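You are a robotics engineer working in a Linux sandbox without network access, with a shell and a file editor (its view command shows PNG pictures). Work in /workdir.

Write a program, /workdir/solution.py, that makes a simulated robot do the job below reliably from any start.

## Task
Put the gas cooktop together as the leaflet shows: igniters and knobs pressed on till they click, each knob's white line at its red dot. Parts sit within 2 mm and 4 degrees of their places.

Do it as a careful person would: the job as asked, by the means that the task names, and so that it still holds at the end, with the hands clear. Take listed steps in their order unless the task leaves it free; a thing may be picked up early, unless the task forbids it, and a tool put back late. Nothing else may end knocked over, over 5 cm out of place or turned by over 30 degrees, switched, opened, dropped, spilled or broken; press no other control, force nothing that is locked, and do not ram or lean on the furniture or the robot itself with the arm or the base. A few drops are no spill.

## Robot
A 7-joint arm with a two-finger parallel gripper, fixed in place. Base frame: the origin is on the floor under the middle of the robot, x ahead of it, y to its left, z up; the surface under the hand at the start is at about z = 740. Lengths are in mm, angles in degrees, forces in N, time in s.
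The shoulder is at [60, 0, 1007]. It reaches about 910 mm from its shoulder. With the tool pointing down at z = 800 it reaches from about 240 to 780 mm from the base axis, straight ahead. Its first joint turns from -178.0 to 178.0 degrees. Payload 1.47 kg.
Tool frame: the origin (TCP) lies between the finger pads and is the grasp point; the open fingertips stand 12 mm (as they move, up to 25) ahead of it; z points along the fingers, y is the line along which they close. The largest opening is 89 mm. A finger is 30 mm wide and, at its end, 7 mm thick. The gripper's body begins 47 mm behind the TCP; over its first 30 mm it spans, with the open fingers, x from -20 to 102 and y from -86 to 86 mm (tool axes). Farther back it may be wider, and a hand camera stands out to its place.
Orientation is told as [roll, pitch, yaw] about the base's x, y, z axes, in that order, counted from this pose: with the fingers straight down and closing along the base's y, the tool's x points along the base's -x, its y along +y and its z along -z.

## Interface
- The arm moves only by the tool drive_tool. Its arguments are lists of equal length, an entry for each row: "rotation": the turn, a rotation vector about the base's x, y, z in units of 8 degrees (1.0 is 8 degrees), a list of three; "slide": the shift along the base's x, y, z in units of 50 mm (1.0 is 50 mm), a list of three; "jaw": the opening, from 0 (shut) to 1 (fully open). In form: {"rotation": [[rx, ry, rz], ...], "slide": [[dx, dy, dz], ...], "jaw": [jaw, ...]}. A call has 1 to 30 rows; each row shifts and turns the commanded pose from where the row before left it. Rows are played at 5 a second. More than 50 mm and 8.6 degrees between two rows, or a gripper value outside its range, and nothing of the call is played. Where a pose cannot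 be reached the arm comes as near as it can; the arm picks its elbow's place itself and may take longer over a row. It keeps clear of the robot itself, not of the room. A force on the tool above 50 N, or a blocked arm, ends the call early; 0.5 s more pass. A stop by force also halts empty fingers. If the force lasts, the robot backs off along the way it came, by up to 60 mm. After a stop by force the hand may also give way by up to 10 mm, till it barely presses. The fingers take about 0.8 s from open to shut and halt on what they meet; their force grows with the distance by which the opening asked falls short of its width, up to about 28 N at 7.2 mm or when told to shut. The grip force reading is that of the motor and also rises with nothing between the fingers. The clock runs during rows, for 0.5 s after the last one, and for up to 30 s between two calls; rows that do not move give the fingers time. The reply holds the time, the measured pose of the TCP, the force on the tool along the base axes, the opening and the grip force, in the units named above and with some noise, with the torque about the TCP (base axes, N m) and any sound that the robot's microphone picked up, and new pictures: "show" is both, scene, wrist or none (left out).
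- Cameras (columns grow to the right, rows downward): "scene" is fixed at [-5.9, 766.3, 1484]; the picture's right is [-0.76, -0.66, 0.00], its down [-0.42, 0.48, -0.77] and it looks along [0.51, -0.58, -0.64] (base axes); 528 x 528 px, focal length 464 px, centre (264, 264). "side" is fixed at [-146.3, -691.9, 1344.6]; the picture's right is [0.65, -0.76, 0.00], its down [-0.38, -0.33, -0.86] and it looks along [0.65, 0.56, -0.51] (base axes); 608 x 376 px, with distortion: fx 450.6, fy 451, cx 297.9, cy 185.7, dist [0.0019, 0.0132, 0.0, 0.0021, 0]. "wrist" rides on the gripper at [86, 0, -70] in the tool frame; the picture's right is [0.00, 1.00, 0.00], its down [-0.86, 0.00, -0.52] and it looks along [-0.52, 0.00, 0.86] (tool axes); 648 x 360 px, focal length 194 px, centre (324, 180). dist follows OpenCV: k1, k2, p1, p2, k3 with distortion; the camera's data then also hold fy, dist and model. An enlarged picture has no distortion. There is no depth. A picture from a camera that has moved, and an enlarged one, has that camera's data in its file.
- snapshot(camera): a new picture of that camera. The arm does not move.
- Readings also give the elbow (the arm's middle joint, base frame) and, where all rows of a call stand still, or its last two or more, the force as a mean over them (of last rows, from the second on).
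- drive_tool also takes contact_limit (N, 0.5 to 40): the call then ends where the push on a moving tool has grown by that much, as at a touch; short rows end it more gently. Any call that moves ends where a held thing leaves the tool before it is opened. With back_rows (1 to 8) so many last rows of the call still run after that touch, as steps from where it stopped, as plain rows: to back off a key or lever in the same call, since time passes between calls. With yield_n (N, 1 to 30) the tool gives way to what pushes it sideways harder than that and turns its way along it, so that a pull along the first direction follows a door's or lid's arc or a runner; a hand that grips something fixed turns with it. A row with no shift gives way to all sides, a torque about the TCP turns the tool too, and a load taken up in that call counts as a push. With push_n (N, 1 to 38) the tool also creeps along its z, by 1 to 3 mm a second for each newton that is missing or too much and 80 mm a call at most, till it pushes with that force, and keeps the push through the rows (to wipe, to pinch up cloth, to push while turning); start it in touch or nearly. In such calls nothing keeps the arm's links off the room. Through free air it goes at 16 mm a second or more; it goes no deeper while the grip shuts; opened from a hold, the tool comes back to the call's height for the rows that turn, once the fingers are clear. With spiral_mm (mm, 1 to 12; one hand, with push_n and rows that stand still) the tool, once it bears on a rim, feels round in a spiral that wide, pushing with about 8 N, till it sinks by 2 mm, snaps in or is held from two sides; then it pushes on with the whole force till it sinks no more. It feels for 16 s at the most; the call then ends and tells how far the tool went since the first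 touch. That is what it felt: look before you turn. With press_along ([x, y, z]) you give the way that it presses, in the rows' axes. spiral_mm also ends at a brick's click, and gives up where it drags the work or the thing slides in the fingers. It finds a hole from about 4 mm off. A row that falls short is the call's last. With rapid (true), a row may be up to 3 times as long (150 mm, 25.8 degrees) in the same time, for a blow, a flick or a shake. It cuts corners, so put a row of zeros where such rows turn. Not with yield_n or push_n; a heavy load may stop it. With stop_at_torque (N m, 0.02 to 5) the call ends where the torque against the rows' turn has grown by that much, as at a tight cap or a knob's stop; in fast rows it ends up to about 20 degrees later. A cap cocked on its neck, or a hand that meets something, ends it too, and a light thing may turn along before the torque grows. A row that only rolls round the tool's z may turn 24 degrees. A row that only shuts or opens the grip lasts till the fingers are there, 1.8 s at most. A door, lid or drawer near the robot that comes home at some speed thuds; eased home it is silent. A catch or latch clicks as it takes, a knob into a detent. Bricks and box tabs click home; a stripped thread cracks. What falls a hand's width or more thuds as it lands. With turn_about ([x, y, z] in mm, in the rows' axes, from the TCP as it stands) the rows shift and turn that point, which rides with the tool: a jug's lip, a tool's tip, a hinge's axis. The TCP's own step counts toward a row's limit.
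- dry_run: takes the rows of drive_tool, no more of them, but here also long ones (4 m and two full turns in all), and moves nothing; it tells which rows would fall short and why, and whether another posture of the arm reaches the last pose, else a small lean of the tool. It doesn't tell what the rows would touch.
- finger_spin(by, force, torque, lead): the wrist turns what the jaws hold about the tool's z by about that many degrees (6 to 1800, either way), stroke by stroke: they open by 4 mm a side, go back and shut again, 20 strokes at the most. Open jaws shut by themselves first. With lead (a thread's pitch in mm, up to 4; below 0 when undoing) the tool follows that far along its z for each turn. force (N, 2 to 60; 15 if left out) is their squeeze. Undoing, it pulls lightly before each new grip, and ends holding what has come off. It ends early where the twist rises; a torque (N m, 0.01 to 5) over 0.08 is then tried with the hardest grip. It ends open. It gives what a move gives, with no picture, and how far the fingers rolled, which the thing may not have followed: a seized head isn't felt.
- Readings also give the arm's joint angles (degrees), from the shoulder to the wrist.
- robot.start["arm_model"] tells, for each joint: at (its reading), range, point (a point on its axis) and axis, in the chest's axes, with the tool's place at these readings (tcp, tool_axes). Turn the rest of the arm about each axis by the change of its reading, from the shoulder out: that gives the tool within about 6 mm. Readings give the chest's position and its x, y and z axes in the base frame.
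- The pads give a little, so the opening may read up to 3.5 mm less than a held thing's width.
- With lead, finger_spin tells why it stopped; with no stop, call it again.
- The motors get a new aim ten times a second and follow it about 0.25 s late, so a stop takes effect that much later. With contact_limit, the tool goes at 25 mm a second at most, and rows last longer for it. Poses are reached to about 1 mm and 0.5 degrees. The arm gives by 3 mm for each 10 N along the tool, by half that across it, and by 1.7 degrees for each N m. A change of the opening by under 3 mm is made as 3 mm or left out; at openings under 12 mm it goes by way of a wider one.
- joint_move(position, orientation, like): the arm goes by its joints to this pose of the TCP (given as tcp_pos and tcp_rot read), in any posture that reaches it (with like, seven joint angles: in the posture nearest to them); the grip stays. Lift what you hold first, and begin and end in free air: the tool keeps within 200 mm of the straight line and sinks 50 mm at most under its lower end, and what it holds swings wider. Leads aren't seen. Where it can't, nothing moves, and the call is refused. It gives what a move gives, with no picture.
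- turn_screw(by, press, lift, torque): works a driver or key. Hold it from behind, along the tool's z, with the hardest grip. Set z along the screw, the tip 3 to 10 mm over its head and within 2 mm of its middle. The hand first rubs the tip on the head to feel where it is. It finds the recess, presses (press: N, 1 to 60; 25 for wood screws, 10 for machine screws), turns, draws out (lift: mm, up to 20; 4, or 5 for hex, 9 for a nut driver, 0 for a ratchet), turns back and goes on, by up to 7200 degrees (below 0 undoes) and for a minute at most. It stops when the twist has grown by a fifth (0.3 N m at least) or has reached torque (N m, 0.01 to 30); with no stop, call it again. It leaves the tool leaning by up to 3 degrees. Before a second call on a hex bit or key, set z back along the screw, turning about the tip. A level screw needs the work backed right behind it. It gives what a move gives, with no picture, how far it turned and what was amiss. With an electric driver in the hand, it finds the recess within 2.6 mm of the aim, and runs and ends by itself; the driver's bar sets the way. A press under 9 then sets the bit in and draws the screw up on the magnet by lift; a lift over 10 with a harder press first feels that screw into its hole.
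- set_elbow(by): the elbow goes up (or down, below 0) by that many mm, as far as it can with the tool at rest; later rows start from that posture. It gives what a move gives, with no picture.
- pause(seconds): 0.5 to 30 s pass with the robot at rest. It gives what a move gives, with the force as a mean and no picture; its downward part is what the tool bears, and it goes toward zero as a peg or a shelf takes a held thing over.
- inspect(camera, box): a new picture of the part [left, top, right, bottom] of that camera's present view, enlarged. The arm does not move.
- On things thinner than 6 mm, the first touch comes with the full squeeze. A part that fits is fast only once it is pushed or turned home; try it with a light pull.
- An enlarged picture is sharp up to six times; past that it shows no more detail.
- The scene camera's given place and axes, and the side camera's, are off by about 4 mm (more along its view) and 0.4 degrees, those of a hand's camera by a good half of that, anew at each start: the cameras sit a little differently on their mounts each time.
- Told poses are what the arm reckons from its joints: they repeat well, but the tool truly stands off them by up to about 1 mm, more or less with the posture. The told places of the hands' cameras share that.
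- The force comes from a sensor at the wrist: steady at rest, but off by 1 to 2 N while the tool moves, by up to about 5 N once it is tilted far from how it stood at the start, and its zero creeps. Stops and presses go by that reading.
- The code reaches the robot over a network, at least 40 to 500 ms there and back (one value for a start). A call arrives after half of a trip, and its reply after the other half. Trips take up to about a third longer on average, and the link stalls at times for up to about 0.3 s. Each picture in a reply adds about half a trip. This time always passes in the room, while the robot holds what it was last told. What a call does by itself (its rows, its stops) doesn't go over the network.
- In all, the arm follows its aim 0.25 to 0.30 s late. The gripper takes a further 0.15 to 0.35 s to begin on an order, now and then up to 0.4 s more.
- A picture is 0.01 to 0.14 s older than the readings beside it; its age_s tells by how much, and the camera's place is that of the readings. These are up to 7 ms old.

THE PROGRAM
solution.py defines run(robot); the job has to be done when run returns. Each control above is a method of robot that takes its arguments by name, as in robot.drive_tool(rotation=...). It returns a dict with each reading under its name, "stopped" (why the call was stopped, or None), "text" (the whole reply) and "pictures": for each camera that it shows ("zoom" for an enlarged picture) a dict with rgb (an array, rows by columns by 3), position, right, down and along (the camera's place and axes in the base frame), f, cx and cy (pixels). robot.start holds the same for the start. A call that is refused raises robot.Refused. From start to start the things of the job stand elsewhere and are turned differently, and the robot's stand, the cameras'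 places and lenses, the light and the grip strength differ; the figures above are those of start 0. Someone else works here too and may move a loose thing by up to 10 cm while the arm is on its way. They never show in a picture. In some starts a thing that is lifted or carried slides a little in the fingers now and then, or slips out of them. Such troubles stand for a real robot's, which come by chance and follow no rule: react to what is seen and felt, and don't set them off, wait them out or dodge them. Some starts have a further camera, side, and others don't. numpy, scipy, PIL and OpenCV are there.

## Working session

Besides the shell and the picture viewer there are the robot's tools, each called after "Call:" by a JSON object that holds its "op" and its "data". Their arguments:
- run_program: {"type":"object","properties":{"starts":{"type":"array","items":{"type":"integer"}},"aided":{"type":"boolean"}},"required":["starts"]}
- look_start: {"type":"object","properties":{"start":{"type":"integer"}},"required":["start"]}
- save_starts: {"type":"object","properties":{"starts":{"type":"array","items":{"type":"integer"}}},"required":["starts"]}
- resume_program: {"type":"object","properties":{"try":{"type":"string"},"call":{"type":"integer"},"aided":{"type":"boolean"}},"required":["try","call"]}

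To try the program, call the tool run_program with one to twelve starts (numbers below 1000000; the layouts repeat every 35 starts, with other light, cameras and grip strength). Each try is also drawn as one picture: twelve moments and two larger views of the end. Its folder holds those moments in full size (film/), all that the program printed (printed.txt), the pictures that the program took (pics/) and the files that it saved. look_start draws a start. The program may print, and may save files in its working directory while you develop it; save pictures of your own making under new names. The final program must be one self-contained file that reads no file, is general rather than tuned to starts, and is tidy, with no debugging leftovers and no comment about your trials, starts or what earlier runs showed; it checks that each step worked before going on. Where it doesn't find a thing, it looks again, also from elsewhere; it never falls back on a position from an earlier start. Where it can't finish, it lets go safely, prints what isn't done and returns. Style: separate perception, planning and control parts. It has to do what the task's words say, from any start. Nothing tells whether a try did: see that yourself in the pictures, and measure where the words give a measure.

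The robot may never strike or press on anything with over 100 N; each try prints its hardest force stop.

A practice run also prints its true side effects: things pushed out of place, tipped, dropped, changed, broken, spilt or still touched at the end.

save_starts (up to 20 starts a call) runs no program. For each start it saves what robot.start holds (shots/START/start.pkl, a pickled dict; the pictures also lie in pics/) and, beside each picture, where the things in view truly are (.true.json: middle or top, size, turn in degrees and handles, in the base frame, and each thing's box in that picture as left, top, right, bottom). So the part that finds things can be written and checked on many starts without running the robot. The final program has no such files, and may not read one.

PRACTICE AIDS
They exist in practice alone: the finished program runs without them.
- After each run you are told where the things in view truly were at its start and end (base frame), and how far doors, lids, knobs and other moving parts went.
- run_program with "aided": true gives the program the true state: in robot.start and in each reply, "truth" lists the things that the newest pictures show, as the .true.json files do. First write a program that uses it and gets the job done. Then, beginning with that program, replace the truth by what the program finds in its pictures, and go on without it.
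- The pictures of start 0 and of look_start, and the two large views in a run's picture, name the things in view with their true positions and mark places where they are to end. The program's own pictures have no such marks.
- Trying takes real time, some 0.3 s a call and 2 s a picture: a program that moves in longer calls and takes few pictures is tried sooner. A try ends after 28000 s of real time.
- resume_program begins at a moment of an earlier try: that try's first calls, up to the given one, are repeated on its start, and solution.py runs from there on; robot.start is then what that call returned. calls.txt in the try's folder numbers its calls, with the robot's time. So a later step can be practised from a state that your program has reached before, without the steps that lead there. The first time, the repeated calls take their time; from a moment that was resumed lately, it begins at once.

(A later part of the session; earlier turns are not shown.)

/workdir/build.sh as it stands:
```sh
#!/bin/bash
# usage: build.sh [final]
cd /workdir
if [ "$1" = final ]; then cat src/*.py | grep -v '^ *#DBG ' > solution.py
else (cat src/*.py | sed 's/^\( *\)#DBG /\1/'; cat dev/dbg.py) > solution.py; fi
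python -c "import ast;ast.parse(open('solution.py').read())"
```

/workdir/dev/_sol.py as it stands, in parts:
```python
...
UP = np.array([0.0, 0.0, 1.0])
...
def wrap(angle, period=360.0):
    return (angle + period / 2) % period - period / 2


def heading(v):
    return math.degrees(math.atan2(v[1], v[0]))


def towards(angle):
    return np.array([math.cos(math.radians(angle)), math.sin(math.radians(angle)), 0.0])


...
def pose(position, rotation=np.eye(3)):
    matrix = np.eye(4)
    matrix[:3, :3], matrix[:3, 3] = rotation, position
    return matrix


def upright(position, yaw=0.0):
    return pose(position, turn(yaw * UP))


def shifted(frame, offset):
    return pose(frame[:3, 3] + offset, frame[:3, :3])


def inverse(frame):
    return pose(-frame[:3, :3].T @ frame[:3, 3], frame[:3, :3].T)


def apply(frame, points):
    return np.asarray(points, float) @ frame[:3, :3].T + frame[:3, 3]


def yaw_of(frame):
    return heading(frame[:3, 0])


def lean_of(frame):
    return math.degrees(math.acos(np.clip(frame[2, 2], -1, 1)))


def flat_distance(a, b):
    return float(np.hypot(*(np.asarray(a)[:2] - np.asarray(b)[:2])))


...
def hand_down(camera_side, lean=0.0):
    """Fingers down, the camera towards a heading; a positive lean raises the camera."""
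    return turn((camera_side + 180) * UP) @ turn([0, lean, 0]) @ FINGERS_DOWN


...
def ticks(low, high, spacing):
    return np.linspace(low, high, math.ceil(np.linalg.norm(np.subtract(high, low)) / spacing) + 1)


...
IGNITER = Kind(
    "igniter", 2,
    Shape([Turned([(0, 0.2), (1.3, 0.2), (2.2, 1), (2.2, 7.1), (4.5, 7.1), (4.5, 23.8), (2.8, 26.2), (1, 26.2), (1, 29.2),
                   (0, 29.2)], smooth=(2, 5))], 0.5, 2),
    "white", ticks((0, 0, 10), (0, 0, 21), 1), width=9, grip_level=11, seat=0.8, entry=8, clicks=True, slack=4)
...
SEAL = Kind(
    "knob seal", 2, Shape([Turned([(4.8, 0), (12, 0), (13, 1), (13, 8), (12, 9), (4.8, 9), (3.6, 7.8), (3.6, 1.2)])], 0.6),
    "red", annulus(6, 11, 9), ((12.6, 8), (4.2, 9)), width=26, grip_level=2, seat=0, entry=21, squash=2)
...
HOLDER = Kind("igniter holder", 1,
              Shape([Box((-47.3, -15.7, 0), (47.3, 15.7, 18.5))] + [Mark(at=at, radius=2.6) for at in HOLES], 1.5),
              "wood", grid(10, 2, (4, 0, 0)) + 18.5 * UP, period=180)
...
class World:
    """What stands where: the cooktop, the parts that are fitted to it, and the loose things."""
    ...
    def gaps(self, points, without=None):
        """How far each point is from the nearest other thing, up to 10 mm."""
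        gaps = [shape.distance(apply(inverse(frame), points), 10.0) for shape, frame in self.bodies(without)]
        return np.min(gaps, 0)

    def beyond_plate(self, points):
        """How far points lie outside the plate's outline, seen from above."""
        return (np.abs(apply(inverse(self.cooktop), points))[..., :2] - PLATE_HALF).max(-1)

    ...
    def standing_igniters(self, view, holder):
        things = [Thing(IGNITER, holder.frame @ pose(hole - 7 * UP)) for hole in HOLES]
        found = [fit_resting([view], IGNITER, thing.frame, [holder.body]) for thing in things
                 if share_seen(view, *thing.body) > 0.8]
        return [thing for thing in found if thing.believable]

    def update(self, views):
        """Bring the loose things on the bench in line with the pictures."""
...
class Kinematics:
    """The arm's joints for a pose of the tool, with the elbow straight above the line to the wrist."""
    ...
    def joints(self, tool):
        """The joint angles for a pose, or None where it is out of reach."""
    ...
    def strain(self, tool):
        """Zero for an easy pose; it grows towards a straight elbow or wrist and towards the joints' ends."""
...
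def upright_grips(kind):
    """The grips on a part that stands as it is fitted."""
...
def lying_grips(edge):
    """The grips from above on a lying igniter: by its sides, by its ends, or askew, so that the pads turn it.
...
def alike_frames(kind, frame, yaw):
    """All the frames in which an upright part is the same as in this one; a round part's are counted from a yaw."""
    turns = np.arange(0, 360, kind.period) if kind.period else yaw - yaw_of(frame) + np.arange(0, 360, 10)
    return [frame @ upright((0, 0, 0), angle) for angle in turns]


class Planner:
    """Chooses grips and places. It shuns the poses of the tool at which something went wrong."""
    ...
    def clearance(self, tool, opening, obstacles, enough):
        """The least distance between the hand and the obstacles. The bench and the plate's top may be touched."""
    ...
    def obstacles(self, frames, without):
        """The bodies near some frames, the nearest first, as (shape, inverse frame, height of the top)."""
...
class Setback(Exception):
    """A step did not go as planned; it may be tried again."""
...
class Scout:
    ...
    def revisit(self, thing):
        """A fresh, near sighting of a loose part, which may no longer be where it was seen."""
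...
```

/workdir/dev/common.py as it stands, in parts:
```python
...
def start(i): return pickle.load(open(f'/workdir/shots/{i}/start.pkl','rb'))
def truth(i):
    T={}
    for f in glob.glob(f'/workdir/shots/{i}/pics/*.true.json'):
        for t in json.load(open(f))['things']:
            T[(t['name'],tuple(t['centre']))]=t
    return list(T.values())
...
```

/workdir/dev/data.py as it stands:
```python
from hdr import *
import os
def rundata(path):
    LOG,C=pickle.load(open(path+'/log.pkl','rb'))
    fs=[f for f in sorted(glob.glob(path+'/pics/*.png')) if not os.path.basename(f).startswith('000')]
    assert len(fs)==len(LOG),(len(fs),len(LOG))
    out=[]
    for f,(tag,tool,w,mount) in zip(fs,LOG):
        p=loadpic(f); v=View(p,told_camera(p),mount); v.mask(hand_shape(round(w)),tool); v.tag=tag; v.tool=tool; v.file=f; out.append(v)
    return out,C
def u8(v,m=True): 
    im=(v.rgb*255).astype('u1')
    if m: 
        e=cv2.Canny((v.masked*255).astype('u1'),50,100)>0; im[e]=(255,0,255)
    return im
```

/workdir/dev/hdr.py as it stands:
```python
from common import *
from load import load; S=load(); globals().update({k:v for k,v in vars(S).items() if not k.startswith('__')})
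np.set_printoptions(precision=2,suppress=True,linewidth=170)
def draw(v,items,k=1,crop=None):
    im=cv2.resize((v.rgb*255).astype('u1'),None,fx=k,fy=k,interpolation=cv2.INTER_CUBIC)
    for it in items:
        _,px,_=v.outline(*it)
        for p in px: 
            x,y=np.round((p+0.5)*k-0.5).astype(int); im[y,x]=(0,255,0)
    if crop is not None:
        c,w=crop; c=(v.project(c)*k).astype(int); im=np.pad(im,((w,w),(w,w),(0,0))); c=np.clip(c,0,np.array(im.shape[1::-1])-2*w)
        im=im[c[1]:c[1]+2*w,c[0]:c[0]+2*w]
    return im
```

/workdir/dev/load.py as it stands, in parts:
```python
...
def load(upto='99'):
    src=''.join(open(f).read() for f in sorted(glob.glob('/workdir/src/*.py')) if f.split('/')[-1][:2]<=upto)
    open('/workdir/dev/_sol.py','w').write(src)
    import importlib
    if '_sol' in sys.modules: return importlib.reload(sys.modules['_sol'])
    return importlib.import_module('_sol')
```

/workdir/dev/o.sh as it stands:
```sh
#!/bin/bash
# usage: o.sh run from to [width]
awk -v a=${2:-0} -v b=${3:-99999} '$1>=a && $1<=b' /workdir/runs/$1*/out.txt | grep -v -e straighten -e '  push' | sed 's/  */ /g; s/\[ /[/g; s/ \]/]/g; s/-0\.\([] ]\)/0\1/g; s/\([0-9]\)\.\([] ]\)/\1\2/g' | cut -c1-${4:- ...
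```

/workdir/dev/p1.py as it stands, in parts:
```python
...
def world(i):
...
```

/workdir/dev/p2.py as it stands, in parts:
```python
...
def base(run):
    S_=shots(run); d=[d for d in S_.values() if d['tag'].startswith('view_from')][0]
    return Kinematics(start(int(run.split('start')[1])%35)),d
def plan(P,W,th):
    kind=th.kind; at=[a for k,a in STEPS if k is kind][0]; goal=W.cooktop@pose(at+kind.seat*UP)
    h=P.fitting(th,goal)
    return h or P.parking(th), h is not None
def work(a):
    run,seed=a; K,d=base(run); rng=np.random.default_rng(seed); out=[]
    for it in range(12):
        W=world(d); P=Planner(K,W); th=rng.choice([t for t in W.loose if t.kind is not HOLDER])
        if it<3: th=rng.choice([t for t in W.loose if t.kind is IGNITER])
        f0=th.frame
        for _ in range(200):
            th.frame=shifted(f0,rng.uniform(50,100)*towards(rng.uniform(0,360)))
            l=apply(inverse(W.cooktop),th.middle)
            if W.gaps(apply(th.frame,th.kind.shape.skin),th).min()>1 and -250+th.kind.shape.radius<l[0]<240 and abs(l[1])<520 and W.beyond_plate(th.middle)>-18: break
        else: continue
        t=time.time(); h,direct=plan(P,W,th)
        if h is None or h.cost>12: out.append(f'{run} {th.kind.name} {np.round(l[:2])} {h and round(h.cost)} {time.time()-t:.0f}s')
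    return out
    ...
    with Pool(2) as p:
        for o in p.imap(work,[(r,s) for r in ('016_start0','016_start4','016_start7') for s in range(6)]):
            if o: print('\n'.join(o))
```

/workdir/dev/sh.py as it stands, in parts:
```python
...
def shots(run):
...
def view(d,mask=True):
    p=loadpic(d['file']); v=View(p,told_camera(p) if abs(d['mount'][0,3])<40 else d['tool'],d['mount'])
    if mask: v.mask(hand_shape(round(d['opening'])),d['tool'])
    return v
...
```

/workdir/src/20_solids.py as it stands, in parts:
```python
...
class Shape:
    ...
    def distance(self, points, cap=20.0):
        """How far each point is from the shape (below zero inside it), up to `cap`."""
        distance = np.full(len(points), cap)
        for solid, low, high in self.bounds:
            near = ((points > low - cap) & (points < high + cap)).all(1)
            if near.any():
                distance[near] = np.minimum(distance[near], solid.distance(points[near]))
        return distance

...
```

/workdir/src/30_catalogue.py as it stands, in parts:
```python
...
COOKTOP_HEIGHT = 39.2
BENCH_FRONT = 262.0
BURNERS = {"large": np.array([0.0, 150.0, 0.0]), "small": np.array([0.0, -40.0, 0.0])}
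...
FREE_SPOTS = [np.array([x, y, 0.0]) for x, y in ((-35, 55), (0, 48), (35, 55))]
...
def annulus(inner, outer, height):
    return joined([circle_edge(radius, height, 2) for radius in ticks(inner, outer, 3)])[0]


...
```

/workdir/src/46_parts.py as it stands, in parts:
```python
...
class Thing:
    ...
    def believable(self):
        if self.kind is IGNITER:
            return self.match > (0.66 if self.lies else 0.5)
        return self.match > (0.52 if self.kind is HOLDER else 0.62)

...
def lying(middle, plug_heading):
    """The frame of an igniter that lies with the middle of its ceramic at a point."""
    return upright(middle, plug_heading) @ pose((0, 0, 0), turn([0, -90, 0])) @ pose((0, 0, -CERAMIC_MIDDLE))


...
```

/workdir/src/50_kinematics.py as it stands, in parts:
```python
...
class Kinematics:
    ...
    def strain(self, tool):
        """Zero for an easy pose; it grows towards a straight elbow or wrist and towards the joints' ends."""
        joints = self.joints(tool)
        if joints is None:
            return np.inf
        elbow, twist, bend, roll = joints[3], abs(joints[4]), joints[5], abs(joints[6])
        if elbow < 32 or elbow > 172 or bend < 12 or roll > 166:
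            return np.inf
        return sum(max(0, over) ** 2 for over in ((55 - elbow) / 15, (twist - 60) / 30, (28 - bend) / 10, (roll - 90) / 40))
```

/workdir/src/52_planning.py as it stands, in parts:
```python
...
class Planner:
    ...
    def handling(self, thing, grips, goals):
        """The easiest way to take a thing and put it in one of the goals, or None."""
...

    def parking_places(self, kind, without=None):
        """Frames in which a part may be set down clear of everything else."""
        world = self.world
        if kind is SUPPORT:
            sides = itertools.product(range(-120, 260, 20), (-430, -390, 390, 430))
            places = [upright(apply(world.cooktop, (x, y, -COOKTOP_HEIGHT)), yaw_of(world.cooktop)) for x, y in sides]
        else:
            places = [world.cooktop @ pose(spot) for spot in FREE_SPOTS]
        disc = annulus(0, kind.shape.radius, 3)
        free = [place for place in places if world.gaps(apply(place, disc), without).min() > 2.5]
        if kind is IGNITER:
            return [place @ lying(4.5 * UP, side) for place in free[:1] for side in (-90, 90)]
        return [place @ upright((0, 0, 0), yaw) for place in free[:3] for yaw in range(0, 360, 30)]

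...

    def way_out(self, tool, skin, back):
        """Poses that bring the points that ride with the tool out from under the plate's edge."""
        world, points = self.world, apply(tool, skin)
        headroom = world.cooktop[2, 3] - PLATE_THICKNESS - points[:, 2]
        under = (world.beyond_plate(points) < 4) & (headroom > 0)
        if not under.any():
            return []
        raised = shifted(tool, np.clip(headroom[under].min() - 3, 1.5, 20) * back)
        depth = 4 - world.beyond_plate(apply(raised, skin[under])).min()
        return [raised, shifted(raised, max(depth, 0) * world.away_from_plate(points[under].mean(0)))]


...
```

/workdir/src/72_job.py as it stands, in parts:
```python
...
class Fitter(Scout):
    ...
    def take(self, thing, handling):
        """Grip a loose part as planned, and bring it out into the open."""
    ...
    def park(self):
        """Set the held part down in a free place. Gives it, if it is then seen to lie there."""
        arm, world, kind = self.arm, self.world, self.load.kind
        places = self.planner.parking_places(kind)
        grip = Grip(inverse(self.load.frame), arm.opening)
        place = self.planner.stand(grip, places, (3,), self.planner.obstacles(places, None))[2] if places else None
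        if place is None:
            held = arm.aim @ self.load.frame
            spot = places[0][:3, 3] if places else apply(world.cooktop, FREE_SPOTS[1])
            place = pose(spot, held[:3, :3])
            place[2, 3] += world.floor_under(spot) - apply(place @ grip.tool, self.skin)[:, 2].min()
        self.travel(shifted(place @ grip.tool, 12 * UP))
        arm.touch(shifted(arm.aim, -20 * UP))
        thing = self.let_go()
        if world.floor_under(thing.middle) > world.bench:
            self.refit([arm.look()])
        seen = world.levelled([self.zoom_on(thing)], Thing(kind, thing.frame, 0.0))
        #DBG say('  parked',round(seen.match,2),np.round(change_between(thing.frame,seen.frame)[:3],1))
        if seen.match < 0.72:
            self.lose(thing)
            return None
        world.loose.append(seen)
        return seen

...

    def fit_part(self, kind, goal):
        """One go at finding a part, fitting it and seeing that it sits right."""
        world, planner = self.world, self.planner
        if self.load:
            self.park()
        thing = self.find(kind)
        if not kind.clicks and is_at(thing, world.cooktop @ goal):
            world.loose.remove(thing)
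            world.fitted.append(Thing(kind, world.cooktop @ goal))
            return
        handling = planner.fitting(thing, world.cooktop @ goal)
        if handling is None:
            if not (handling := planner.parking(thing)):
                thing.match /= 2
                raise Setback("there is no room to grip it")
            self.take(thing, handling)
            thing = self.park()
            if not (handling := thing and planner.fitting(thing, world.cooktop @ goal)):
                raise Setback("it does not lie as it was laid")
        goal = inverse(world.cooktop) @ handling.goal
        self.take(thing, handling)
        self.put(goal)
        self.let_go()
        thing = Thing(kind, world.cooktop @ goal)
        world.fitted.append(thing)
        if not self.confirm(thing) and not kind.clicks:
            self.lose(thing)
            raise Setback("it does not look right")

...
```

```bash
cd /workdir/dev && cat > t.py <<'E'
from p2 import *
def why(run,kind,xy,idx=0):
    K,d=base(run); W=world(d); P=Planner(K,W)
    th=[t for t in W.loose if t.kind is kind][idx]
    th.frame=shifted(th.frame,(apply(W.cooktop,(*xy,0))-th.middle)*[1,1,0])
    print(run,kind.name,xy,'heading',round(heading(-th.frame[:3,2])-yaw_of(W.cooktop)),[(t.kind.name,np.round(apply(inverse(W.cooktop),t.middle)[:2])) for t in W.loose if t is not th and flat_distance(t.middle,th.middle)<90])
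    grips=lying_grips(yaw_of(W.cooktop)-heading(-th.frame[:3,2])) if th.lies else upright_grips(kind)
    starts=[th.frame] if th.lies else alike_frames(kind,th.frame,yaw_of(W.cooktop)); ob=P.obstacles(starts,th); P.LEAST_ROOM=-9
    R=[]
    for g in grips:
        for f in starts:
            t=f@g.tool; R.append((P.clearance(t,g.width+3.2,ob,1.6),g,t))
    R.sort(key=lambda r:-r[0])
    for c,g,t in R[:5]: print('  ',round(c,2),'w',round(g.width),'cost',round(g.cost,1),'side',round(wrap(heading(t[:3,1])+90-yaw_of(W.cooktop))),'lean',round(180-lean_of(t)),'strain',round(K.strain(t),1),round(K.strain(shifted(t,70*UP)),1),[round(P.clearance(t,g.width+3.2,[o],5),1) for o in ob[:3]])
why('016_start4',SEAL,(-145,-32)); why('016_start0',IGNITER,(-158,1)); why('016_start0',IGNITER,(-158,1),1); why('016_start0',IGNITER,(-172,121)); why('016_start7',IGNITER,(-207,4));why('016_start7',IGNITER,(-207,4),1)
E
python t.py
```

```text
016_start4 knob seal (-145, -32) heading -225 [('igniter', array([-211.,  -12.]))]
   1.6 w 26 cost 7.0 side 0 lean 10 strain inf 0.1 [np.int64(2), 5, 5]
   1.6 w 26 cost 7.5 side 0 lean 20 strain inf inf [np.int64(2), 5, 5]
   1.6 w 26 cost 10.7 side 0 lean 20 strain inf inf [5, 5, 5]
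   1.6 w 26 cost 10.7 side 10 lean 20 strain inf inf [np.int64(2), 5, 5]
   1.6 w 26 cost 10.7 side -10 lean 20 strain inf 2.0 [np.int64(2), 5, 5]
016_start0 igniter (-158, 1) heading -78 [('igniter holder', array([-200.,   67.])), ('knob collar', array([-190.,  -36.])), ('igniter', array([-174.,   65.]))]
   1.6 w 18 cost 18.5 side -45 lean 8 strain 1.0 0 [np.int64(2), np.int64(1), np.int64(4)]
   0.38 w 18 cost 16.6 side -45 lean 8 strain 1.0 0 [np.int64(2), np.int64(0), 5]
   0.14 w 23 cost 21.6 side -30 lean 8 strain 1.7 0 [np.int64(0), 5, 5]
   -0.1 w 23 cost 19.4 side -30 lean 8 strain 1.7 0 [np.int64(0), np.int64(4), 5]
   -0.5 w 23 cost 17.6 side -30 lean 8 strain 1.7 0 [np.int64(0), np.int64(2), 5]
016_start0 igniter (-158, 1) heading 96 [('igniter holder', array([-200.,   67.])), ('knob collar', array([-190.,  -36.]))]
   -0.12 w 25 cost 23.0 side -30 lean 8 strain 1.7 0 [5, np.int64(0), np.int64(4)]
   -0.5 w 25 cost 20.6 side -30 lean 8 strain 1.7 0 [5, np.int64(0), np.int64(2)]
   -0.5 w 25 cost 18.7 side -30 lean 8 strain 1.7 0 [5, np.int64(0), np.int64(0)]
   -0.57 w 20 cost 19.8 side -45 lean 8 strain 1.0 0 [5, np.int64(2), np.int64(0)]
   -1.03 w 9 cost 0.9 side 96 lean 0 strain 0.2 0 [5, 5, np.int64(-1)]
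016_start0 igniter (-172, 121) heading -78 [('igniter holder', array([-200.,   67.])), ('knob seal', array([-178.,  155.])), ('igniter', array([-174.,   65.])), ('igniter', array([-197.,   85.]))]
   0.28 w 26 cost 17.7 side 45 lean 8 strain 2.2 0 [np.int64(0), 5, 5]
   0.09 w 27 cost 21.6 side -15 lean 8 strain 1.2 0 [np.int64(0), 5, np.int64(4)]
   0.03 w 9 cost 8.4 side -78 lean 8 strain 0.6 0.4 [np.int64(0), 5, 5]
   -0.69 w 27 cost 24.2 side -15 lean 8 strain 1.2 0 [np.int64(2), 5, 5]
   -0.7 w 9 cost 0.9 side -78 lean 0 strain 0.2 0.1 [np.int64(0), 5, 5]
016_start7 igniter (-207, 4) heading -45 [('igniter holder', array([-201.,   67.])), ('knob seal', array([-201.,  -24.])), ('igniter', array([-172.,   39.])), ('igniter', array([-201.,   43.])), ('igniter', array([-198.,   88.]))]
   0.4 w 22 cost 6.2 side 90 lean 0 strain 0.4 0.0 [np.int64(0), np.int64(2), 5]
   0.4 w 22 cost 6.2 side -90 lean 0 strain 0.4 0 [np.int64(0), np.int64(2), 5]
   0.13 w 17 cost 12.7 side 105 lean 8 strain 0.8 0.6 [np.int64(0), np.int64(0), 5]
   -0.01 w 17 cost 4.7 side 105 lean 0 strain 0.6 0.2 [np.int64(0), np.int64(0), 5]
   -0.01 w 17 cost 4.7 side -75 lean 0 strain 0.4 0 [np.int64(0), np.int64(0), 5]
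016_start7 igniter (-207, 4) heading -112 [('igniter holder', array([-201.,   67.])), ('knob seal', array([-201.,  -24.])), ('igniter', array([-263.,  -16.])), ('igniter', array([-201.,   43.])), ('igniter', array([-198.,   88.]))]
   0.5 w 19 cost 6.5 side 105 lean 0 strain 0.6 0.2 [np.int64(0), np.int64(1), 5]
   0.5 w 19 cost 6.5 side -75 lean 0 strain 0.4 0 [np.int64(0), np.int64(1), 5]
   0.1 w 19 cost 14.5 side 105 lean 8 strain 0.8 0.6 [np.int64(0), np.int64(2), 5]
   -0.08 w 19 cost 13.6 side 105 lean 8 strain 0.8 0.6 [np.int64(1), np.int64(0), 5]
   -0.21 w 19 cost 14.5 side -75 lean 8 strain 0.5 0 [np.int64(0), np.int64(0), 5]
```

```bash
cd /workdir && sed -i 's/distance = np.full(len(points), cap)/distance = np.full(len(points), float(cap))/' src/20_solids.py && ./build.sh && cd dev && cat > t.py <<'E'
from sh import *
from data import rundata
print([(i,sum(t['name']=='igniter' and t['centre'][2]>750 for t in truth(i))) for i in range(35) if any(t['name']=='igniter' and t['centre'][2]>750 for t in truth(i))])
K=Kinematics(start(4)); print(K.range.tolist())
for r in (300,330,360):
  for lean in (0,10,20): print(r,lean,K.joints(pose(K.shoulder*[1,1,0]+r*towards(45)+766*UP,hand_down(50,lean))))
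for run in ('016_start0','016_start4','016_start7'):
    S_=shots(run); d=[d for d in S_.values() if d['tag'].startswith('view_from')][0]; W=world(d); H=[t for t in W.loose if t.kind is HOLDER][0]
    for c,d in S_.items():
        if d['tag'].startswith(('survey','view_from')):
            s=W.standing_igniters(view(d),H)
            if s: print(run,c,d['tag'][:6],[(round(t.match,2),np.round(apply(inverse(H.frame),t.frame[:3,3]),1)) for t in s])
for p in sorted(glob.glob('/workdir/runs/010*')):
    i=int(p.split('start')[1])
    if not any(t['name']=='igniter' and t['centre'][2]>750 for t in truth(i)): continue
    V,C=rundata(p); V=V[4:]; W=World(C); W.update(V[:7]); H=[t for t in W.loose if t.kind is HOLDER][0]
    print(p[-8:],[[(round(t.match,2),np.round(apply(inverse(H.frame),t.frame[:3,3])[:2],1)) for t in s] for s in [W.standing_igniters(v,H) for v in V] if s])
E
export OMP_NUM_THREADS=1 OPENBLAS_NUM_THREADS=1; python t.py
```

```text
[(5, 1), (8, 1), (10, 2), (19, 1), (22, 1), (26, 1)]
[[-175.0, 175.0], [-116.0, 118.0], [-175.0, 175.0], [-3.0, 181.0], [-175.0, 175.0], [-95.0, 178.0], [-175.0, 175.0]]
300 0 [ 44.97  -4.94   0.   163.58   0.    21.36  -5.02]
300 10 [ 46.05  -7.34   0.   171.47   6.47   5.92 -10.31]
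300 20 [ 35.95  -4.28   0.   177.47 -20.97 -13.48   7.22]
330 0 [ 44.97  -0.08   0.   157.73   0.    22.34  -5.02]
330 10 [ 45.84  -2.37   0.   165.7    6.13   6.73 -10.17]
330 20 [ 36.85   0.01   0.   171.73 -21.72 -12.1    8.91]
360 0 [ 44.97   4.46   0.   151.78   0.    23.75  -5.02]
360 10 [ 45.53   2.13   0.   159.93   5.09   8.    -9.43]
360 20 [ 36.53   4.01   0.   165.66 -26.45 -10.24  13.41]
016_start0 42 survey [(0.52, array([17.6, -2.8, 11.5]))]
016_start7 42 survey [(0.54, array([-24.3,  -0.2,  11.5])), (0.54, array([21.4, -2.7, 11.5]))]
_start10 [[(0.73, array([-24.1,   1.5]))], [(0.76, array([22.,  2.]))], [(0.8, array([-24. ,   2.5])), (0.8, array([21.2,  3.1]))], [(0.52, array([-22.8,  -0.1])), (0.65, array([22.5, -0.4]))], [(0.72, array([-24.4,   0.4])), (0.79, array([20.5,  0.2]))], [(0.74, array([-24. ,   0.7])), (0.72, array([21. ,  0.6]))], [(0.74, array([-24.1,   1.3])), (0.79, array([20.9,  1. ]))], [(0.83, array([-24.1,   2.3])), (0.84, array([20.8,  2. ]))]]
_start19 [[(0.75, array([25.3, -2.6]))], [(0.79, array([25.1, -0.2]))], [(0.69, array([22.5, -0.2]))], [(0.85, array([22.6, -0.2]))], [(0.84, array([23.4, -0.4]))], [(0.76, array([24.4, -0.3]))], [(0.66, array([24.1, -0.9]))]]
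_start26 [[(0.74, array([24.2, -3.9]))], [(0.8, array([25.9, -1.6]))], [(0.76, array([23.8, -0.2]))], [(0.73, array([23.8, -0.8]))], [(0.65, array([23.3, -1.4]))], [(0.81, array([23.7, -1.5]))], [(0.75, array([23.4, -2.3]))], [(0.76, array([23.9, -3.1]))]]
0_start5 [[(0.64, array([-20.8,  -3.3]))], [(0.5, array([-20.7,  -2.9]))], [(0.69, array([-22.4,  -0. ]))], [(0.78, array([-21.4,  -0.9]))], [(0.76, array([-21.3,  -1. ]))], [(0.76, array([-21.4,  -1. ]))], [(0.78, array([-21.3,  -1. ]))], [(0.79, array([-21.4,  -1. ]))], [(0.79, array([-21.3,  -1. ]))], [(0.78, array([-21.4,  -1. ]))], [(0.79, array([-21.4,  -1. ]))]]
0_start8 [[(0.68, array([-25.3,  -2.2]))], [(0.73, array([-20.2,  -3. ]))], [(0.58, array([-20.,   2.]))], [(0.78, array([-22. ,  -0.6]))], [(0.78, array([-22.4,  -0.8]))], [(0.53, array([-21.7,  -1.3]))], [(0.71, array([-22.1,  -1.7]))]]
```

```bash
cd /workdir && python - <<'E'
def sub(p, pairs):
    s=open(p).read()
    for a,b in pairs:
        assert s.count(a)==1,(p,a,s.count(a))
        s=s.replace(a,b)
    open(p,'w').write(s)
sub('src/46_parts.py',[("(0.66 if self.lies else 0.5)","(0.66 if self.lies else 0.58)")])
sub('src/50_kinematics.py',[('''        elbow, twist, bend, roll = joints[3], abs(joints[4]), joints[5], abs(joints[6])
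        if elbow < 32 or elbow > 172 or bend < 12 or roll > 166:
            return np.inf
        return sum(max(0, over) ** 2 for over in ((55 - elbow) / 15, (twist - 60) / 30, (28 - bend) / 10, (roll - 90) / 40))
''','''        elbow, twist, bend, roll = joints[3], abs(joints[4]), joints[5], abs(joints[6])
        if elbow < 32 or elbow > 172 or roll > 166 or (bend < 12 and twist > 45):
            return np.inf
        overs = (55 - elbow) / 15, (twist - 60) / 30, min(28 - bend, 24) / 10, (roll - 90) / 40
        return sum(max(0, over) ** 2 for over in overs)
''')])
s=open('src/52_planning.py').read()
a=s.index('    def parking_places'); b=s.index('    def way_out')
s=s[:a]+'''    def parking_places(self, thing):
        """Frames in which a part may be set down clear of all else: an igniter on the plate, others on the bench."""
        world, radius = self.world, thing.kind.shape.radius
        if thing.kind is IGNITER:
            spots, turns = FREE_SPOTS, [lying(4.5 * UP, side) for side in (-90, 90)]
        else:
            xs, ys = ticks(radius - BENCH_FRONT + 20, 150, 25), ticks(radius - BENCH_HALF, BENCH_HALF - radius, 25)
            spots = [np.array([x, y, -COOKTOP_HEIGHT]) for x in xs for y in ys]
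            spots.sort(key=lambda spot: flat_distance(apply(world.cooktop, spot), thing.middle))
            spots = [spot for spot in spots if flat_distance(apply(world.cooktop, spot), thing.middle) > radius + 70
                     and world.beyond_plate(apply(world.cooktop, spot)) > radius + 25]
            turns = [upright((0, 0, 0), yaw) for yaw in range(0, 360, 30)]
        disc = annulus(0, radius + 12, 3)
        free = (spot for spot in spots if world.gaps(apply(world.cooktop, spot + disc), thing).min() > 2.5)
        return [world.cooktop @ shifted(frame, spot) for spot in itertools.islice(free, 1) for frame in turns]

    def parking(self, thing):
        """How to bring a part to a free place, where it can be gripped anew; or None."""
        edge = yaw_of(self.world.cooktop) - heading(-thing.frame[:3, 2])
        places = self.parking_places(thing)
        return self.handling(thing, lying_grips(edge) if thing.lies else upright_grips(thing.kind), places) if places else None

    def in_the_way(self, thing):
        """A loose part that can be moved and whose going makes room for a grip on this one; or None."""
        world = self.world
        others = [other for other in world.loose if other is not thing and other.kind is not HOLDER
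                  and flat_distance(other.middle, thing.middle) < other.kind.shape.radius + thing.kind.shape.radius + 50]
        for other in sorted(others, key=lambda other: flat_distance(other.middle, thing.middle) - other.kind.shape.radius):
            if self.parking(other):
                return other
        return None

'''+s[b:]
s=s.replace('''"""A loose part that can be moved and whose going makes room for a grip on this one; or None."""''','''"""The nearest of the loose parts around a thing that can be moved; or None."""''')
open('src/52_planning.py','w').write(s)
sub('src/30_catalogue.py',[("BENCH_FRONT = 262.0","BENCH_FRONT, BENCH_HALF = 262.0, 520.0")])
sub('src/72_job.py',[
("places = self.planner.parking_places(kind)","places = self.planner.parking_places(Thing(kind, arm.tool @ self.load.frame))"),
('''            if not (handling := planner.parking(thing)):
                thing.match /= 2
                raise Setback("there is no room to grip it")
''','''            if not (handling := planner.parking(thing)):
                self.make_room(thing)
                raise Setback("there was no room to grip it")
'''),
('''    def fit_part(''','''    def make_room(self, thing):
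        """Move a neighbour of a hemmed-in part out of the way."""
        other = self.planner.in_the_way(thing)
        other = other and self.revisit(other)
        if handling := other and self.planner.parking(other):
            self.take(other, handling)
            self.park()
        else:
            thing.match /= 2

    def fit_part('''),
])
E
./build.sh; cd dev; python - <<'E'
s=open('p2.py').read()
s=s.replace("W=world(d); P=","W=world(d); W.loose=[t for t in W.loose if t.kind is not IGNITER or t.lies]; P=")
s=s.replace("        if h is None or h.cost>12:","""        for k in range(2):
            if h is None and (o:=P.in_the_way(th)): W.loose.remove(o); h,direct=plan(P,W,th)
        if h is None or h.cost>22:""").replace("range(6)]","range(16)]").replace("{h and round(h.cost)} {time.time()-t:.0f}s","{round(heading(-th.frame[:3,2])-yaw_of(W.cooktop))%180} {h and round(h.cost)}").replace("{run} ","{run[-1]} ").replace("if o: print('\\n'.join(o))","if o: print(' | '.join(o),end=' | ')")
open('p2.py','w').write(s)
E
export OMP_NUM_THREADS=1 OPENBLAS_NUM_THREADS=1; time python p2.py
```

```text
0 igniter [-135.  142.] 96 None | 0 igniter [-147.  130.] 96 25 | 0 igniter [-152.  149.] 102 30 | 0 igniter [-142.   21.] 96 None | 0 pan support [ 230. -352.] 0 None | 0 igniter [-150.   90.] 102 None | 0 igniter [-163.  102.] 102 25 | 0 igniter [-141.   -4.] 96 None | 0 pan support [ 221. -339.] 0 None | 0 igniter [-232.  103.] 96 34 | 0 igniter [-160.   73.] 102 None | 0 igniter [-139.   16.] 96 None | 0 igniter [-148.  -22.] 96 25 | 0 igniter [-142.  135.] 102 None | 0 knob collar [-157.   23.] 0 22 | 0 igniter [-161.    3.] 96 26 | 0 igniter [-146.   12.] 96 30 | 0 igniter [-137.  104.] 96 None | 0 igniter [-146.  134.] 102 30 | 0 igniter [-153.   87.] 102 None |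 0 knob seal [-158.   85.] 0 None | 0 igniter [-140.  -21.] 96 None | 0 igniter [-145.   -0.] 96 34 | 0 igniter [-164.  120.] 96 25 | 0 igniter [-159.    8.] 96 26 | 4 igniter [-137.  -62.] 71 None | 4 knob seal [-143.  -37.] 135 23 | 4 igniter [-142.  -76.] 71 None | 4 igniter [-174.   46.] 71 33 | 4 igniter [-147.  -88.] 71 33 | 4 igniter [-148.   -2.] 71 27 | 4 igniter [-144.   86.] 59 29 | 4 igniter [-145.  157.] 59 26 | 4 igniter [-150.  -31.] 71 30 | 4 igniter [-148.  -33.] 71 29 | 4 igniter [-170.   52.] 71 24 | 4 igniter [-143.  138.] 59 30 | 4 igniter [-146.    8.] 71 36 | 7 igniter [-138.  -50.] 68 None | 7 knob seal [-147.   35.] 134 None | 7 knob seal [-143.  -41.] 134 22 | 7 igniter [-147.   99.] 68 32 | 7 igniter [-143.  -54.] 68 None | 7 igniter [-159.   97.] 68 23 | 7 igniter [-138.  121.] 68 None | 7 burner knob [-148.   71.] 134 None | 7 igniter [-148.  -31.] 68 27 | 7 igniter [-217.   11.] 135 22 | 
real	1m7.777s
user	1m47.139s
sys	0m0.211s
```

```bash
cd /workdir && sed -i 's/^DROP = .*/DROP = 0.3/' dev/dbg.py && ./build.sh
```

```text
(no output)
```

Call:
{"op": "run_program", "data": {"starts": [7,10,13]}}

```text
start 7: the program ran to its end; ended at 1084 s after 548 calls; force stops 0; side effects: none; picture: runs/018_start7/film.png
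truly, at the start (base frame, mm): large burner base middle [170.0, 583.0, 749.0], turned -75.0 degrees; large burner crown middle [-49.0, 547.0, 749.0], turned -20.0 degrees; large burner cap middle [76.0, 479.0, 747.0], turned -127.0 degrees; pan support middle [283.0, 773.0, 766.0], turned -4.0 degrees; knob seal middle [509.0, 3.0, 744.0], turned 55.0 degrees; knob collar middle [412.0, 90.0, 745.0], turned -33.0 degrees; small burner base middle [703.0, 98.0, 749.0], turned -38.0 degrees; small burner crown middle [748.0, -23.0, 749.0], turned 88.0 degrees; small burner cap middle [615.0, 10.0, 747.0], turned -58.0 degrees; pan support middle [823.0, 210.0, 766.0], turned 43.0 degrees; knob seal middle [320.0, 204.0, 744.0], turned 48.0 degrees; knob collar middle [629.0, -112.0, 745.0], turned -129.0 degrees; igniter middle [270.0, 166.0, 744.0], turned -90.0 degrees; burner knob middle [125.0, 388.0, 753.0], turned -152.0 degrees; igniter middle [296.0, 269.0, 744.0], turned -70.0 degrees; burner knob middle [214.0, 326.0, 753.0], turned 94.0 degrees
truly, at the end (base frame, mm): large burner base middle [338.0, 469.0, 788.0], turned -45.0 degrees; large burner crown middle [338.0, 468.0, 799.0], turned -70.0 degrees; large burner cap middle [338.0, 468.0, 809.0], turned -157.0 degrees; pan support middle [473.0, 334.0, 805.0], turned -135.0 degrees; knob seal middle [624.0, 267.0, 783.0], turned 71.0 degrees; knob collar middle [539.0, 182.0, 784.0], turned -25.0 degrees; small burner base middle [473.0, 334.0, 788.0], turned -45.0 degrees; small burner crown middle [472.0, 334.0, 799.0], turned 128.0 degrees; small burner cap middle [472.0, 334.0, 809.0], turned -26.0 degrees; pan support middle [339.0, 468.0, 805.0], turned 135.0 degrees; knob seal middle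 [540.0, 182.0, 783.0], turned 38.0 degrees; knob collar middle [625.0, 267.0, 784.0], turned -90.0 degrees; igniter middle [366.0, 496.0, 795.0], turned 103.0 degrees; burner knob middle [624.0, 267.0, 802.0], turned -45.0 degrees; igniter middle [496.0, 358.0, 795.0], turned -88.0 degrees; burner knob middle [540.0, 182.0, 802.0], turned -48.0 degrees
igniter: it does not lie as it was laid
small burner base: it slipped out of the fingers
knob collar: it slipped out of the fingers
pan support: it slipped out of the fingers
The cooktop is put together.

start 10: the program ran to its end; ended at 672 s after 283 calls; force stops 0; side effects: none; picture: runs/018_start10/film.png
truly, at the start (base frame, mm): large burner base middle [576.0, 411.0, 749.0], turned -104.0 degrees; large burner crown middle [437.0, 397.0, 749.0], turned -5.0 degrees; large burner cap middle [422.0, 494.0, 747.0], turned -134.0 degrees; pan support middle [753.0, 415.0, 766.0], turned 9.0 degrees; knob seal middle [402.0, -266.0, 744.0], turned 41.0 degrees; knob collar middle [374.0, -128.0, 745.0], turned -63.0 degrees; small burner base middle [587.0, -287.0, 749.0], turned -67.0 degrees; small burner crown middle [573.0, -408.0, 749.0], turned 101.0 degrees; small burner cap middle [389.0, -360.0, 747.0], turned 34.0 degrees; pan support middle [769.0, -369.0, 766.0], turned -97.0 degrees; knob seal middle [360.0, 43.0, 744.0], turned 89.0 degrees; knob collar middle [334.0, -216.0, 745.0], turned 75.0 degrees; igniter middle [370.0, 132.0, 765.0], turned -90.0 degrees; burner knob middle [378.0, 288.0, 753.0], turned 166.0 degrees; igniter middle [370.0, 87.0, 765.0], turned -90.0 degrees; burner knob middle [348.0, 195.0, 753.0], turned -166.0 degrees
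truly, at the end (base frame, mm): large burner base middle [576.0, 411.0, 749.0], turned -104.0 degrees; large burner crown middle [437.0, 397.0, 749.0], turned -5.0 degrees; large burner cap middle [422.0, 494.0, 747.0], turned -134.0 degrees; pan support middle [753.0, 415.0, 766.0], turned 9.0 degrees; knob seal middle [402.0, -266.0, 744.0], turned 41.0 degrees; knob collar middle [374.0, -128.0, 745.0], turned -63.0 degrees; small burner base middle [587.0, -287.0, 749.0], turned -67.0 degrees; small burner crown middle [573.0, -408.0, 749.0], turned 101.0 degrees; small burner cap middle [389.0, -360.0, 747.0], turned 34.0 degrees; pan support middle [769.0, -369.0, 766.0], turned -97.0 degrees; knob seal middle [360.0, 43.0, 744.0], turned 89.0 degrees; knob collar middle [334.0, -216.0, 745.0], turned 75.0 degrees; igniter middle [370.0, 132.0, 765.0], turned -90.0 degrees; burner knob middle [378.0, 288.0, 753.0], turned 166.0 degrees; igniter middle [370.0, 87.0, 765.0], turned -90.0 degrees; burner knob middle [351.0, 340.0, 753.0], turned 151.0 degrees
igniter: there was no room to grip it
igniter: it has been moved
igniter: there was no room to grip it
igniter: it has been moved
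igniter: there was no room to grip it
igniter: there was no room to grip it
igniter: there was no room to grip it
igniter: there was no room to grip it
igniter: there was no room to grip it
Stopped: it could not be fitted
Not fitted: igniter, igniter, large burner base, small burner base, large burner crown, small burner crown, large burner cap, small burner cap, knob seal, knob seal, knob collar, knob collar, burner knob, burner knob, pan support, pan support

start 13: the program ran to its end; ended at 1241 s after 638 calls; force stops 0; side effects: none; picture: runs/018_start13/film.png
truly, at the start (base frame, mm): large burner base middle [573.0, 391.0, 749.0], turned -117.0 degrees; large burner crown middle [405.0, 447.0, 749.0], turned 41.0 degrees; large burner cap middle [434.0, 337.0, 747.0], turned -90.0 degrees; pan support middle [765.0, 380.0, 766.0], turned 9.0 degrees; knob seal middle [391.0, -71.0, 744.0], turned -114.0 degrees; knob collar middle [421.0, -182.0, 745.0], turned 18.0 degrees; small burner base middle [535.0, -338.0, 749.0], turned -67.0 degrees; small burner crown middle [416.0, -492.0, 749.0], turned -5.0 degrees; small burner cap middle [426.0, -374.0, 747.0], turned 26.0 degrees; pan support middle [715.0, -388.0, 766.0], turned -23.0 degrees; knob seal middle [435.0, -15.0, 744.0], turned -84.0 degrees; knob collar middle [416.0, -282.0, 745.0], turned 174.0 degrees; igniter middle [420.0, 116.0, 744.0], turned 176.0 degrees; burner knob middle [429.0, 263.0, 753.0], turned 51.0 degrees; igniter middle [378.0, -9.0, 744.0], turned 53.0 degrees; burner knob middle [405.0, 165.0, 753.0], turned 115.0 degrees
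truly, at the end (base frame, mm): large burner base middle [621.0, 141.0, 788.0], turned -89.0 degrees; large burner crown middle [621.0, 142.0, 799.0], turned 2.0 degrees; large burner cap middle [621.0, 142.0, 809.0], turned -119.0 degrees; pan support middle [620.0, 141.0, 805.0], turned 90.0 degrees; knob seal middle [560.0, -203.0, 783.0], turned -122.0 degrees; knob collar middle [560.0, -203.0, 784.0], turned 28.0 degrees; small burner base middle [621.0, -49.0, 788.0], turned -90.0 degrees; small burner crown middle [621.0, -48.0, 799.0], turned 45.0 degrees; small burner cap middle [620.0, -48.0, 809.0], turned 50.0 degrees; pan support middle [621.0, -49.0, 805.0], turned 0.0 degrees; knob seal middle [680.0, -203.0, 783.0], turned -45.0 degrees; knob collar middle [681.0, -204.0, 784.0], turned -166.0 degrees; igniter middle [654.0, -48.0, 795.0], turned -129.0 degrees; burner knob middle [680.0, -203.0, 802.0], turned -90.0 degrees; igniter middle [660.0, 142.0, 795.0], turned 2.0 degrees; burner knob middle [560.0, -203.0, 802.0], turned -92.0 degrees
igniter: it has been moved
igniter: it slipped out of the fingers
igniter: it slipped out of the fingers
small burner base: it slipped out of the fingers
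large burner crown: it slipped out of the fingers
large burner cap: it slipped out of the fingers
small burner cap: it slipped out of the fingers
pan support: the arm did not get where it was sent
The cooktop is put together.
```

```bash
cd /workdir; dev/o.sh 018_start7 0 999 200 | grep -v -e 'cooktop 0.[6-9]' -e ' down ' -e ' shut ' -e extra | cut -c1-170
```

```text
 27 CAL [87.14 -3.1 -71.03] [443.64 363.46 778.63] 45.54689758402664 0.11726228114111292
 51 SURVEY 17 []
 55 take igniter [-262 -14 -35] m 0.80 cost 0.9 open 21 w 9 at [21 0 16] lean 0 roll -37 86
 62 again 0.84 [0 -0.7 -0.9]
 75 parked 0.84 [0.1 -0.1 0.6]
 75 take igniter [-36 56 4] m 0.84 cost 2.4 open 21 w 9 at [21 0 34] lean 60 roll 88 55
 78 again 0.87 [0 0.3 0]
 88 held 0.81 [0.6 0.1 0 0 0 0.1]
 91 put True [-0.1 -0.4 0.4]
 94 pressed -0.6 [-2 -4 15] snap
 99 check 0.77 [-0.2 0.1 0]
103 take igniter [-171 39 -35] m 0.77 cost 9.0 open 36 w 28 at [21 5 16] lean 0 roll -3 17
107 again 0.87 [-1.4 -0.5 -3.7]
119 parked 0.43 [-2.3 -0.6 -0.3]
119 SETBACK igniter it does not lie as it was laid
126 stray [([-41.0, 55.0, 4.0], 92, 0.78, True), ([-34.0, 56.0, 6.0], 90, 0.27, True), ([-195.0, 136.0, -35.0], 90, 0.0, False)]
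126 lead igniter [-35 54 0] 250 (array([-40.6, 55.3, 4.5]), 90, 0.78)
126 take igniter [-41 55 4] m 0.78 cost 2.5 open 21 w 9 at [21 0 34] lean 60 roll -97 -52
132 again 0.86 [-0.6 -0.8 -0.7]
144 held 0.83 [0.1 -0.1 0 0 0 -0.7]
147 put True [0.4 0.1 1.2]
150 pressed 0.2 [-3 -3 16] snap
155 check 0.78 [-0.7 0 0]
160 take large burner base [-36 349 -30] m 0.84 cost 0.1 open 70 w 58 at [0 0 28] lean 0 roll -27 23
163 again 0.87 [-0.1 -0.1 -0.1]
172 held 0.79 [-0.1 0.1 -0.1 0 0 0.3] 0.79 [0.2 0.1 0 0 -0.5 0.3]
176 put True [-0.1 0.4 0.1]
180 check 0.87 [0.2 0.7 -0.1]
186 take small burner base [-7 -370 -30] m 0.93 cost 0.0 open 58 w 46 at [0 0 30] lean 0 roll 21 -16
189 again 0.89 [-0.2 -0.4 0.2]
195 STOP INJECTED: the held thing left the tool
195 SETBACK small burner base it slipped out of the fingers
196 fell at [0 -40 38] 
202 stray [([0.0, -40.0, 8.0], 1, 0.84, True), ([0.0, -40.0, 8.0], 1, 0.81, True), ([1.0, -40.0, 49.0], 3, 0.36, False)]
202 lead small burner base [2 -40 0] 250 (array([0.1, -39.7, 9]), 0, 0.84)
207 take large burner crown [-215 481 -31] m 0.83 cost 0.0 open 74 w 62 at [0 0 28] lean 0 roll 4 -4
212 again 0.82 [0 -0.2 0]
221 held 0.74 [-0.1 0 -0.1 0 0 0] 0.74 [0.3 0 -0.4 0 0.6 0]
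224 put False [0 0.3 -0.4]
229 check 0.83 [-0.3 0 0]
234 take small burner crown [-62 -486 -30] m 0.81 cost 0.0 open 62 w 50 at [0 0 30] lean 0 roll -3 -4
237 again 0.87 [-0.2 -0.2 0]
247 held 0.74 [0 0 0 0 0 0] 0.76 [0.7 0 -0.7 0 0.8 0]
250 put False [0.8 0.7 -0.6]
255 check 0.82 [1.7 0.9 0]
259 take large burner cap [-175 344 -32] m 0.93 cost 0.0 open 74 w 62 at [0 0 27] lean 0 roll -3 -4
262 again 0.81 [-0.5 -0.2 0]
271 held 0.73 [0 0 0 0 0 0] 0.73 [0 0 -0.1 0 0.4 0]
274 put True [0.1 -0.4 0]
278 check 0.81 [0.3 -0.2 0]
283 take small burner cap [-131 -370 -32] m 0.86 cost 0.0 open 62 w 50 at [0 0 29] lean 0 roll 4 -4
288 again 0.84 [0.2 0 0]
297 held 0.77 [0.1 0 0.1 0 0 0] 0.79 [0.9 0 -0.7 0 -0.5 0]
299 put True [0 -0.4 -0.4]
303 check 0.78 [0.7 0.1 0]
306 take knob seal [-210 -298 -35] m 0.93 cost 0.0 open 38 w 26 at [0 0 28] lean 0 roll 5 0
309 again 0.9 [-0.1 -0.1 0]
318 held 0.84 [0 0 0 0 0 0] 0.84 [0.2 0 -0.2 0 -0.3 0]
320 put True [-0.2 0.3 -1.7]
324 check 0.9 [0 0.3 0]
328 take knob seal [-198 -24 -34] m 0.90 cost 0.3 open 38 w 26 at [0 0 28] lean 0 roll -3 5
332 again 0.87 [-0.1 0.3 0]
341 held 0.85 [0 0 0 0 0 0] 0.86 [1.1 0.1 -1.1 0 -0.5 0]
344 put False [0.7 -0.3 -0.2]
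349 check 0.88 [0.1 -0.7 0]
353 take knob collar [-207 -465 -34] m 0.84 cost 0.0 open 64 w 52 at [0 0 25] lean 0 roll -3 0
356 again 0.79 [-0.2 0.4 0]
365 held 0.76 [-0.1 0.1 -0.1 0 0 0] 0.77 [0.3 0.1 -0.5 0 -0.3 0]
368 put True [0.5 0.5 -0.4]
372 check 0.88 [0.5 0.4 0]
375 take knob collar [-215 -168 -35] m 0.80 cost 0.2 open 64 w 52 at [0 0 25] lean 0 roll 1 5
378 again 0.75 [-0.1 0.1 0]
383 STOP INJECTED: the held thing left the tool
383 SETBACK knob collar it slipped out of the fingers
384 fell at [-208 -170 12] 
390 stray [([-209.0, -160.0, -35.0], 2, 0.79, True), ([-209.0, -160.0, -35.0], 2, 0.79, True), ([-207.0, -171.0, 9.0], 1, 0.26, False)]
390 lead knob collar [-207 -171 -39] 250 (array([-209.2, -159.7, -34.8]), 0, 0.79)
390 take knob collar [-209 -160 -35] m 0.79 cost 0.2 open 64 w 52 at [0 0 25] lean 0 roll -1 5
393 again 0.75 [0.1 0.7 0]
402 held 0.74 [0 0.1 0 0 0 0] 0.75 [0.7 0.1 -0.7 0 -0.4 0]
404 put True [-0.3 0.3 -0.2]
408 check 0.88 [-0.4 0.5 0]
413 take burner knob [-205 245 -26] m 0.85 cost 2.6 open 23 w 11 at [0 0 41] lean 0 roll -142 20
420 again 0.91 [-0.3 -0.2 -0.1]
430 held 0.85 [-0.2 0 -0.2 0 0 0.3] 0.85 [0 0 -0.5 0 -0.1 0.3]
433 put True [-0.4 0 0.9]
437 pressed -0.5 [-6 -2 18] snap
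442 check 0.89 [-0.3 -0.2 -0.3]
446 take burner knob [-187 138 -26] m 0.93 cost 3.8 open 50 w 38 at [0 0 28] lean 0 roll 30 -65
449 again 0.86 [-0.2 0 1]
460 held 0.72 [-0.1 0 -0.1 0 0 1.8] 0.72 [-0.7 0 0.7 0 -0.2 -0.1]
463 put True [-0.8 0.2 1.1]
469 pressed -0.2 [-7 -3 32] snap
474 check 0.89 [-1.2 -0.3 -1.7]
477 take pan support [157 -378 -13] m 0.86 cost 1.0 open 18 w 6 at [-51 0 63] lean 18 roll 30 82
480 again 0.81 [-0.1 0.1 0.1]
487 STOP INJECTED: the held thing left the tool
487 SETBACK pan support it slipped out of the fingers
487 fell at [21 -86 49] snap
493 stray [([20.0, -85.0, 50.0], 1, 0.12, True)]
493 stray [([24.0, -157.0, 32.0], 5, 0.58, True), ([29.0, -162.0, 29.0], 4, 0.53, True), ([23.0, -158.0, 28.0], 5, 0.51, True)]
493 lead pan support [20 -85 0] 250 (array([24.4, -157.3, 31.5]), 5, 0.58)
493 take pan support [24 -157 32] m 0.58 cost 0.0 open 18 w 6 at [-46 0 66] lean 5 roll -29 -15
496 again 0.55 [0.3 -0.2 0.2]
507 held 0.42 [-1.2 0 -0.4 0 0 0.5] 0.82 [2.3 -0.7 7.4 0 -8 0.1]
509 put True [-0.1 -0.3 -2.6]
513 check 0.74 [0.6 -0.7 0.1]
516 take pan support [178 403 -13] m 0.87 cost 1.1 open 18 w 6 at [-51 0 63] lean 18 roll 13 -89
519 again 0.8 [0 0.2 0]
531 held 0.66 [-0.4 -0.1 0 0 0 0.3] 0.86 [0 -0.2 -2.1 0 -0.4 0.3]
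533 put True [0.5 -0.1 -2.8]
537 check 0.79 [0.7 0.2 0.1]
541 final igniter 0.59 0.0 [1.1 2 0]
541 final large burner cap 1.0 0.81 [0.8 -0.2 0]
541 final pan support 0.98 0.65 [2.1 0.2 -0.2]
544 final igniter 0.99 0.78 [-0.5 -0.2 0]
544 final small burner cap 1.0 0.87 [-0.3 0.3 0]
544 final pan support 1.0 0.73 [1 0.5 0.2]
547 final knob collar 0.69 0.0 [0.6 0.4 0]
547 final knob collar 0.69 0.0 [-0.3 0 0]
547 final burner knob 1.0 0.83 [0 -0.5 1.9]
547 final burner knob 1.0 0.83 [0.6 -0.5 -1.7]
548 END cpu 84
```

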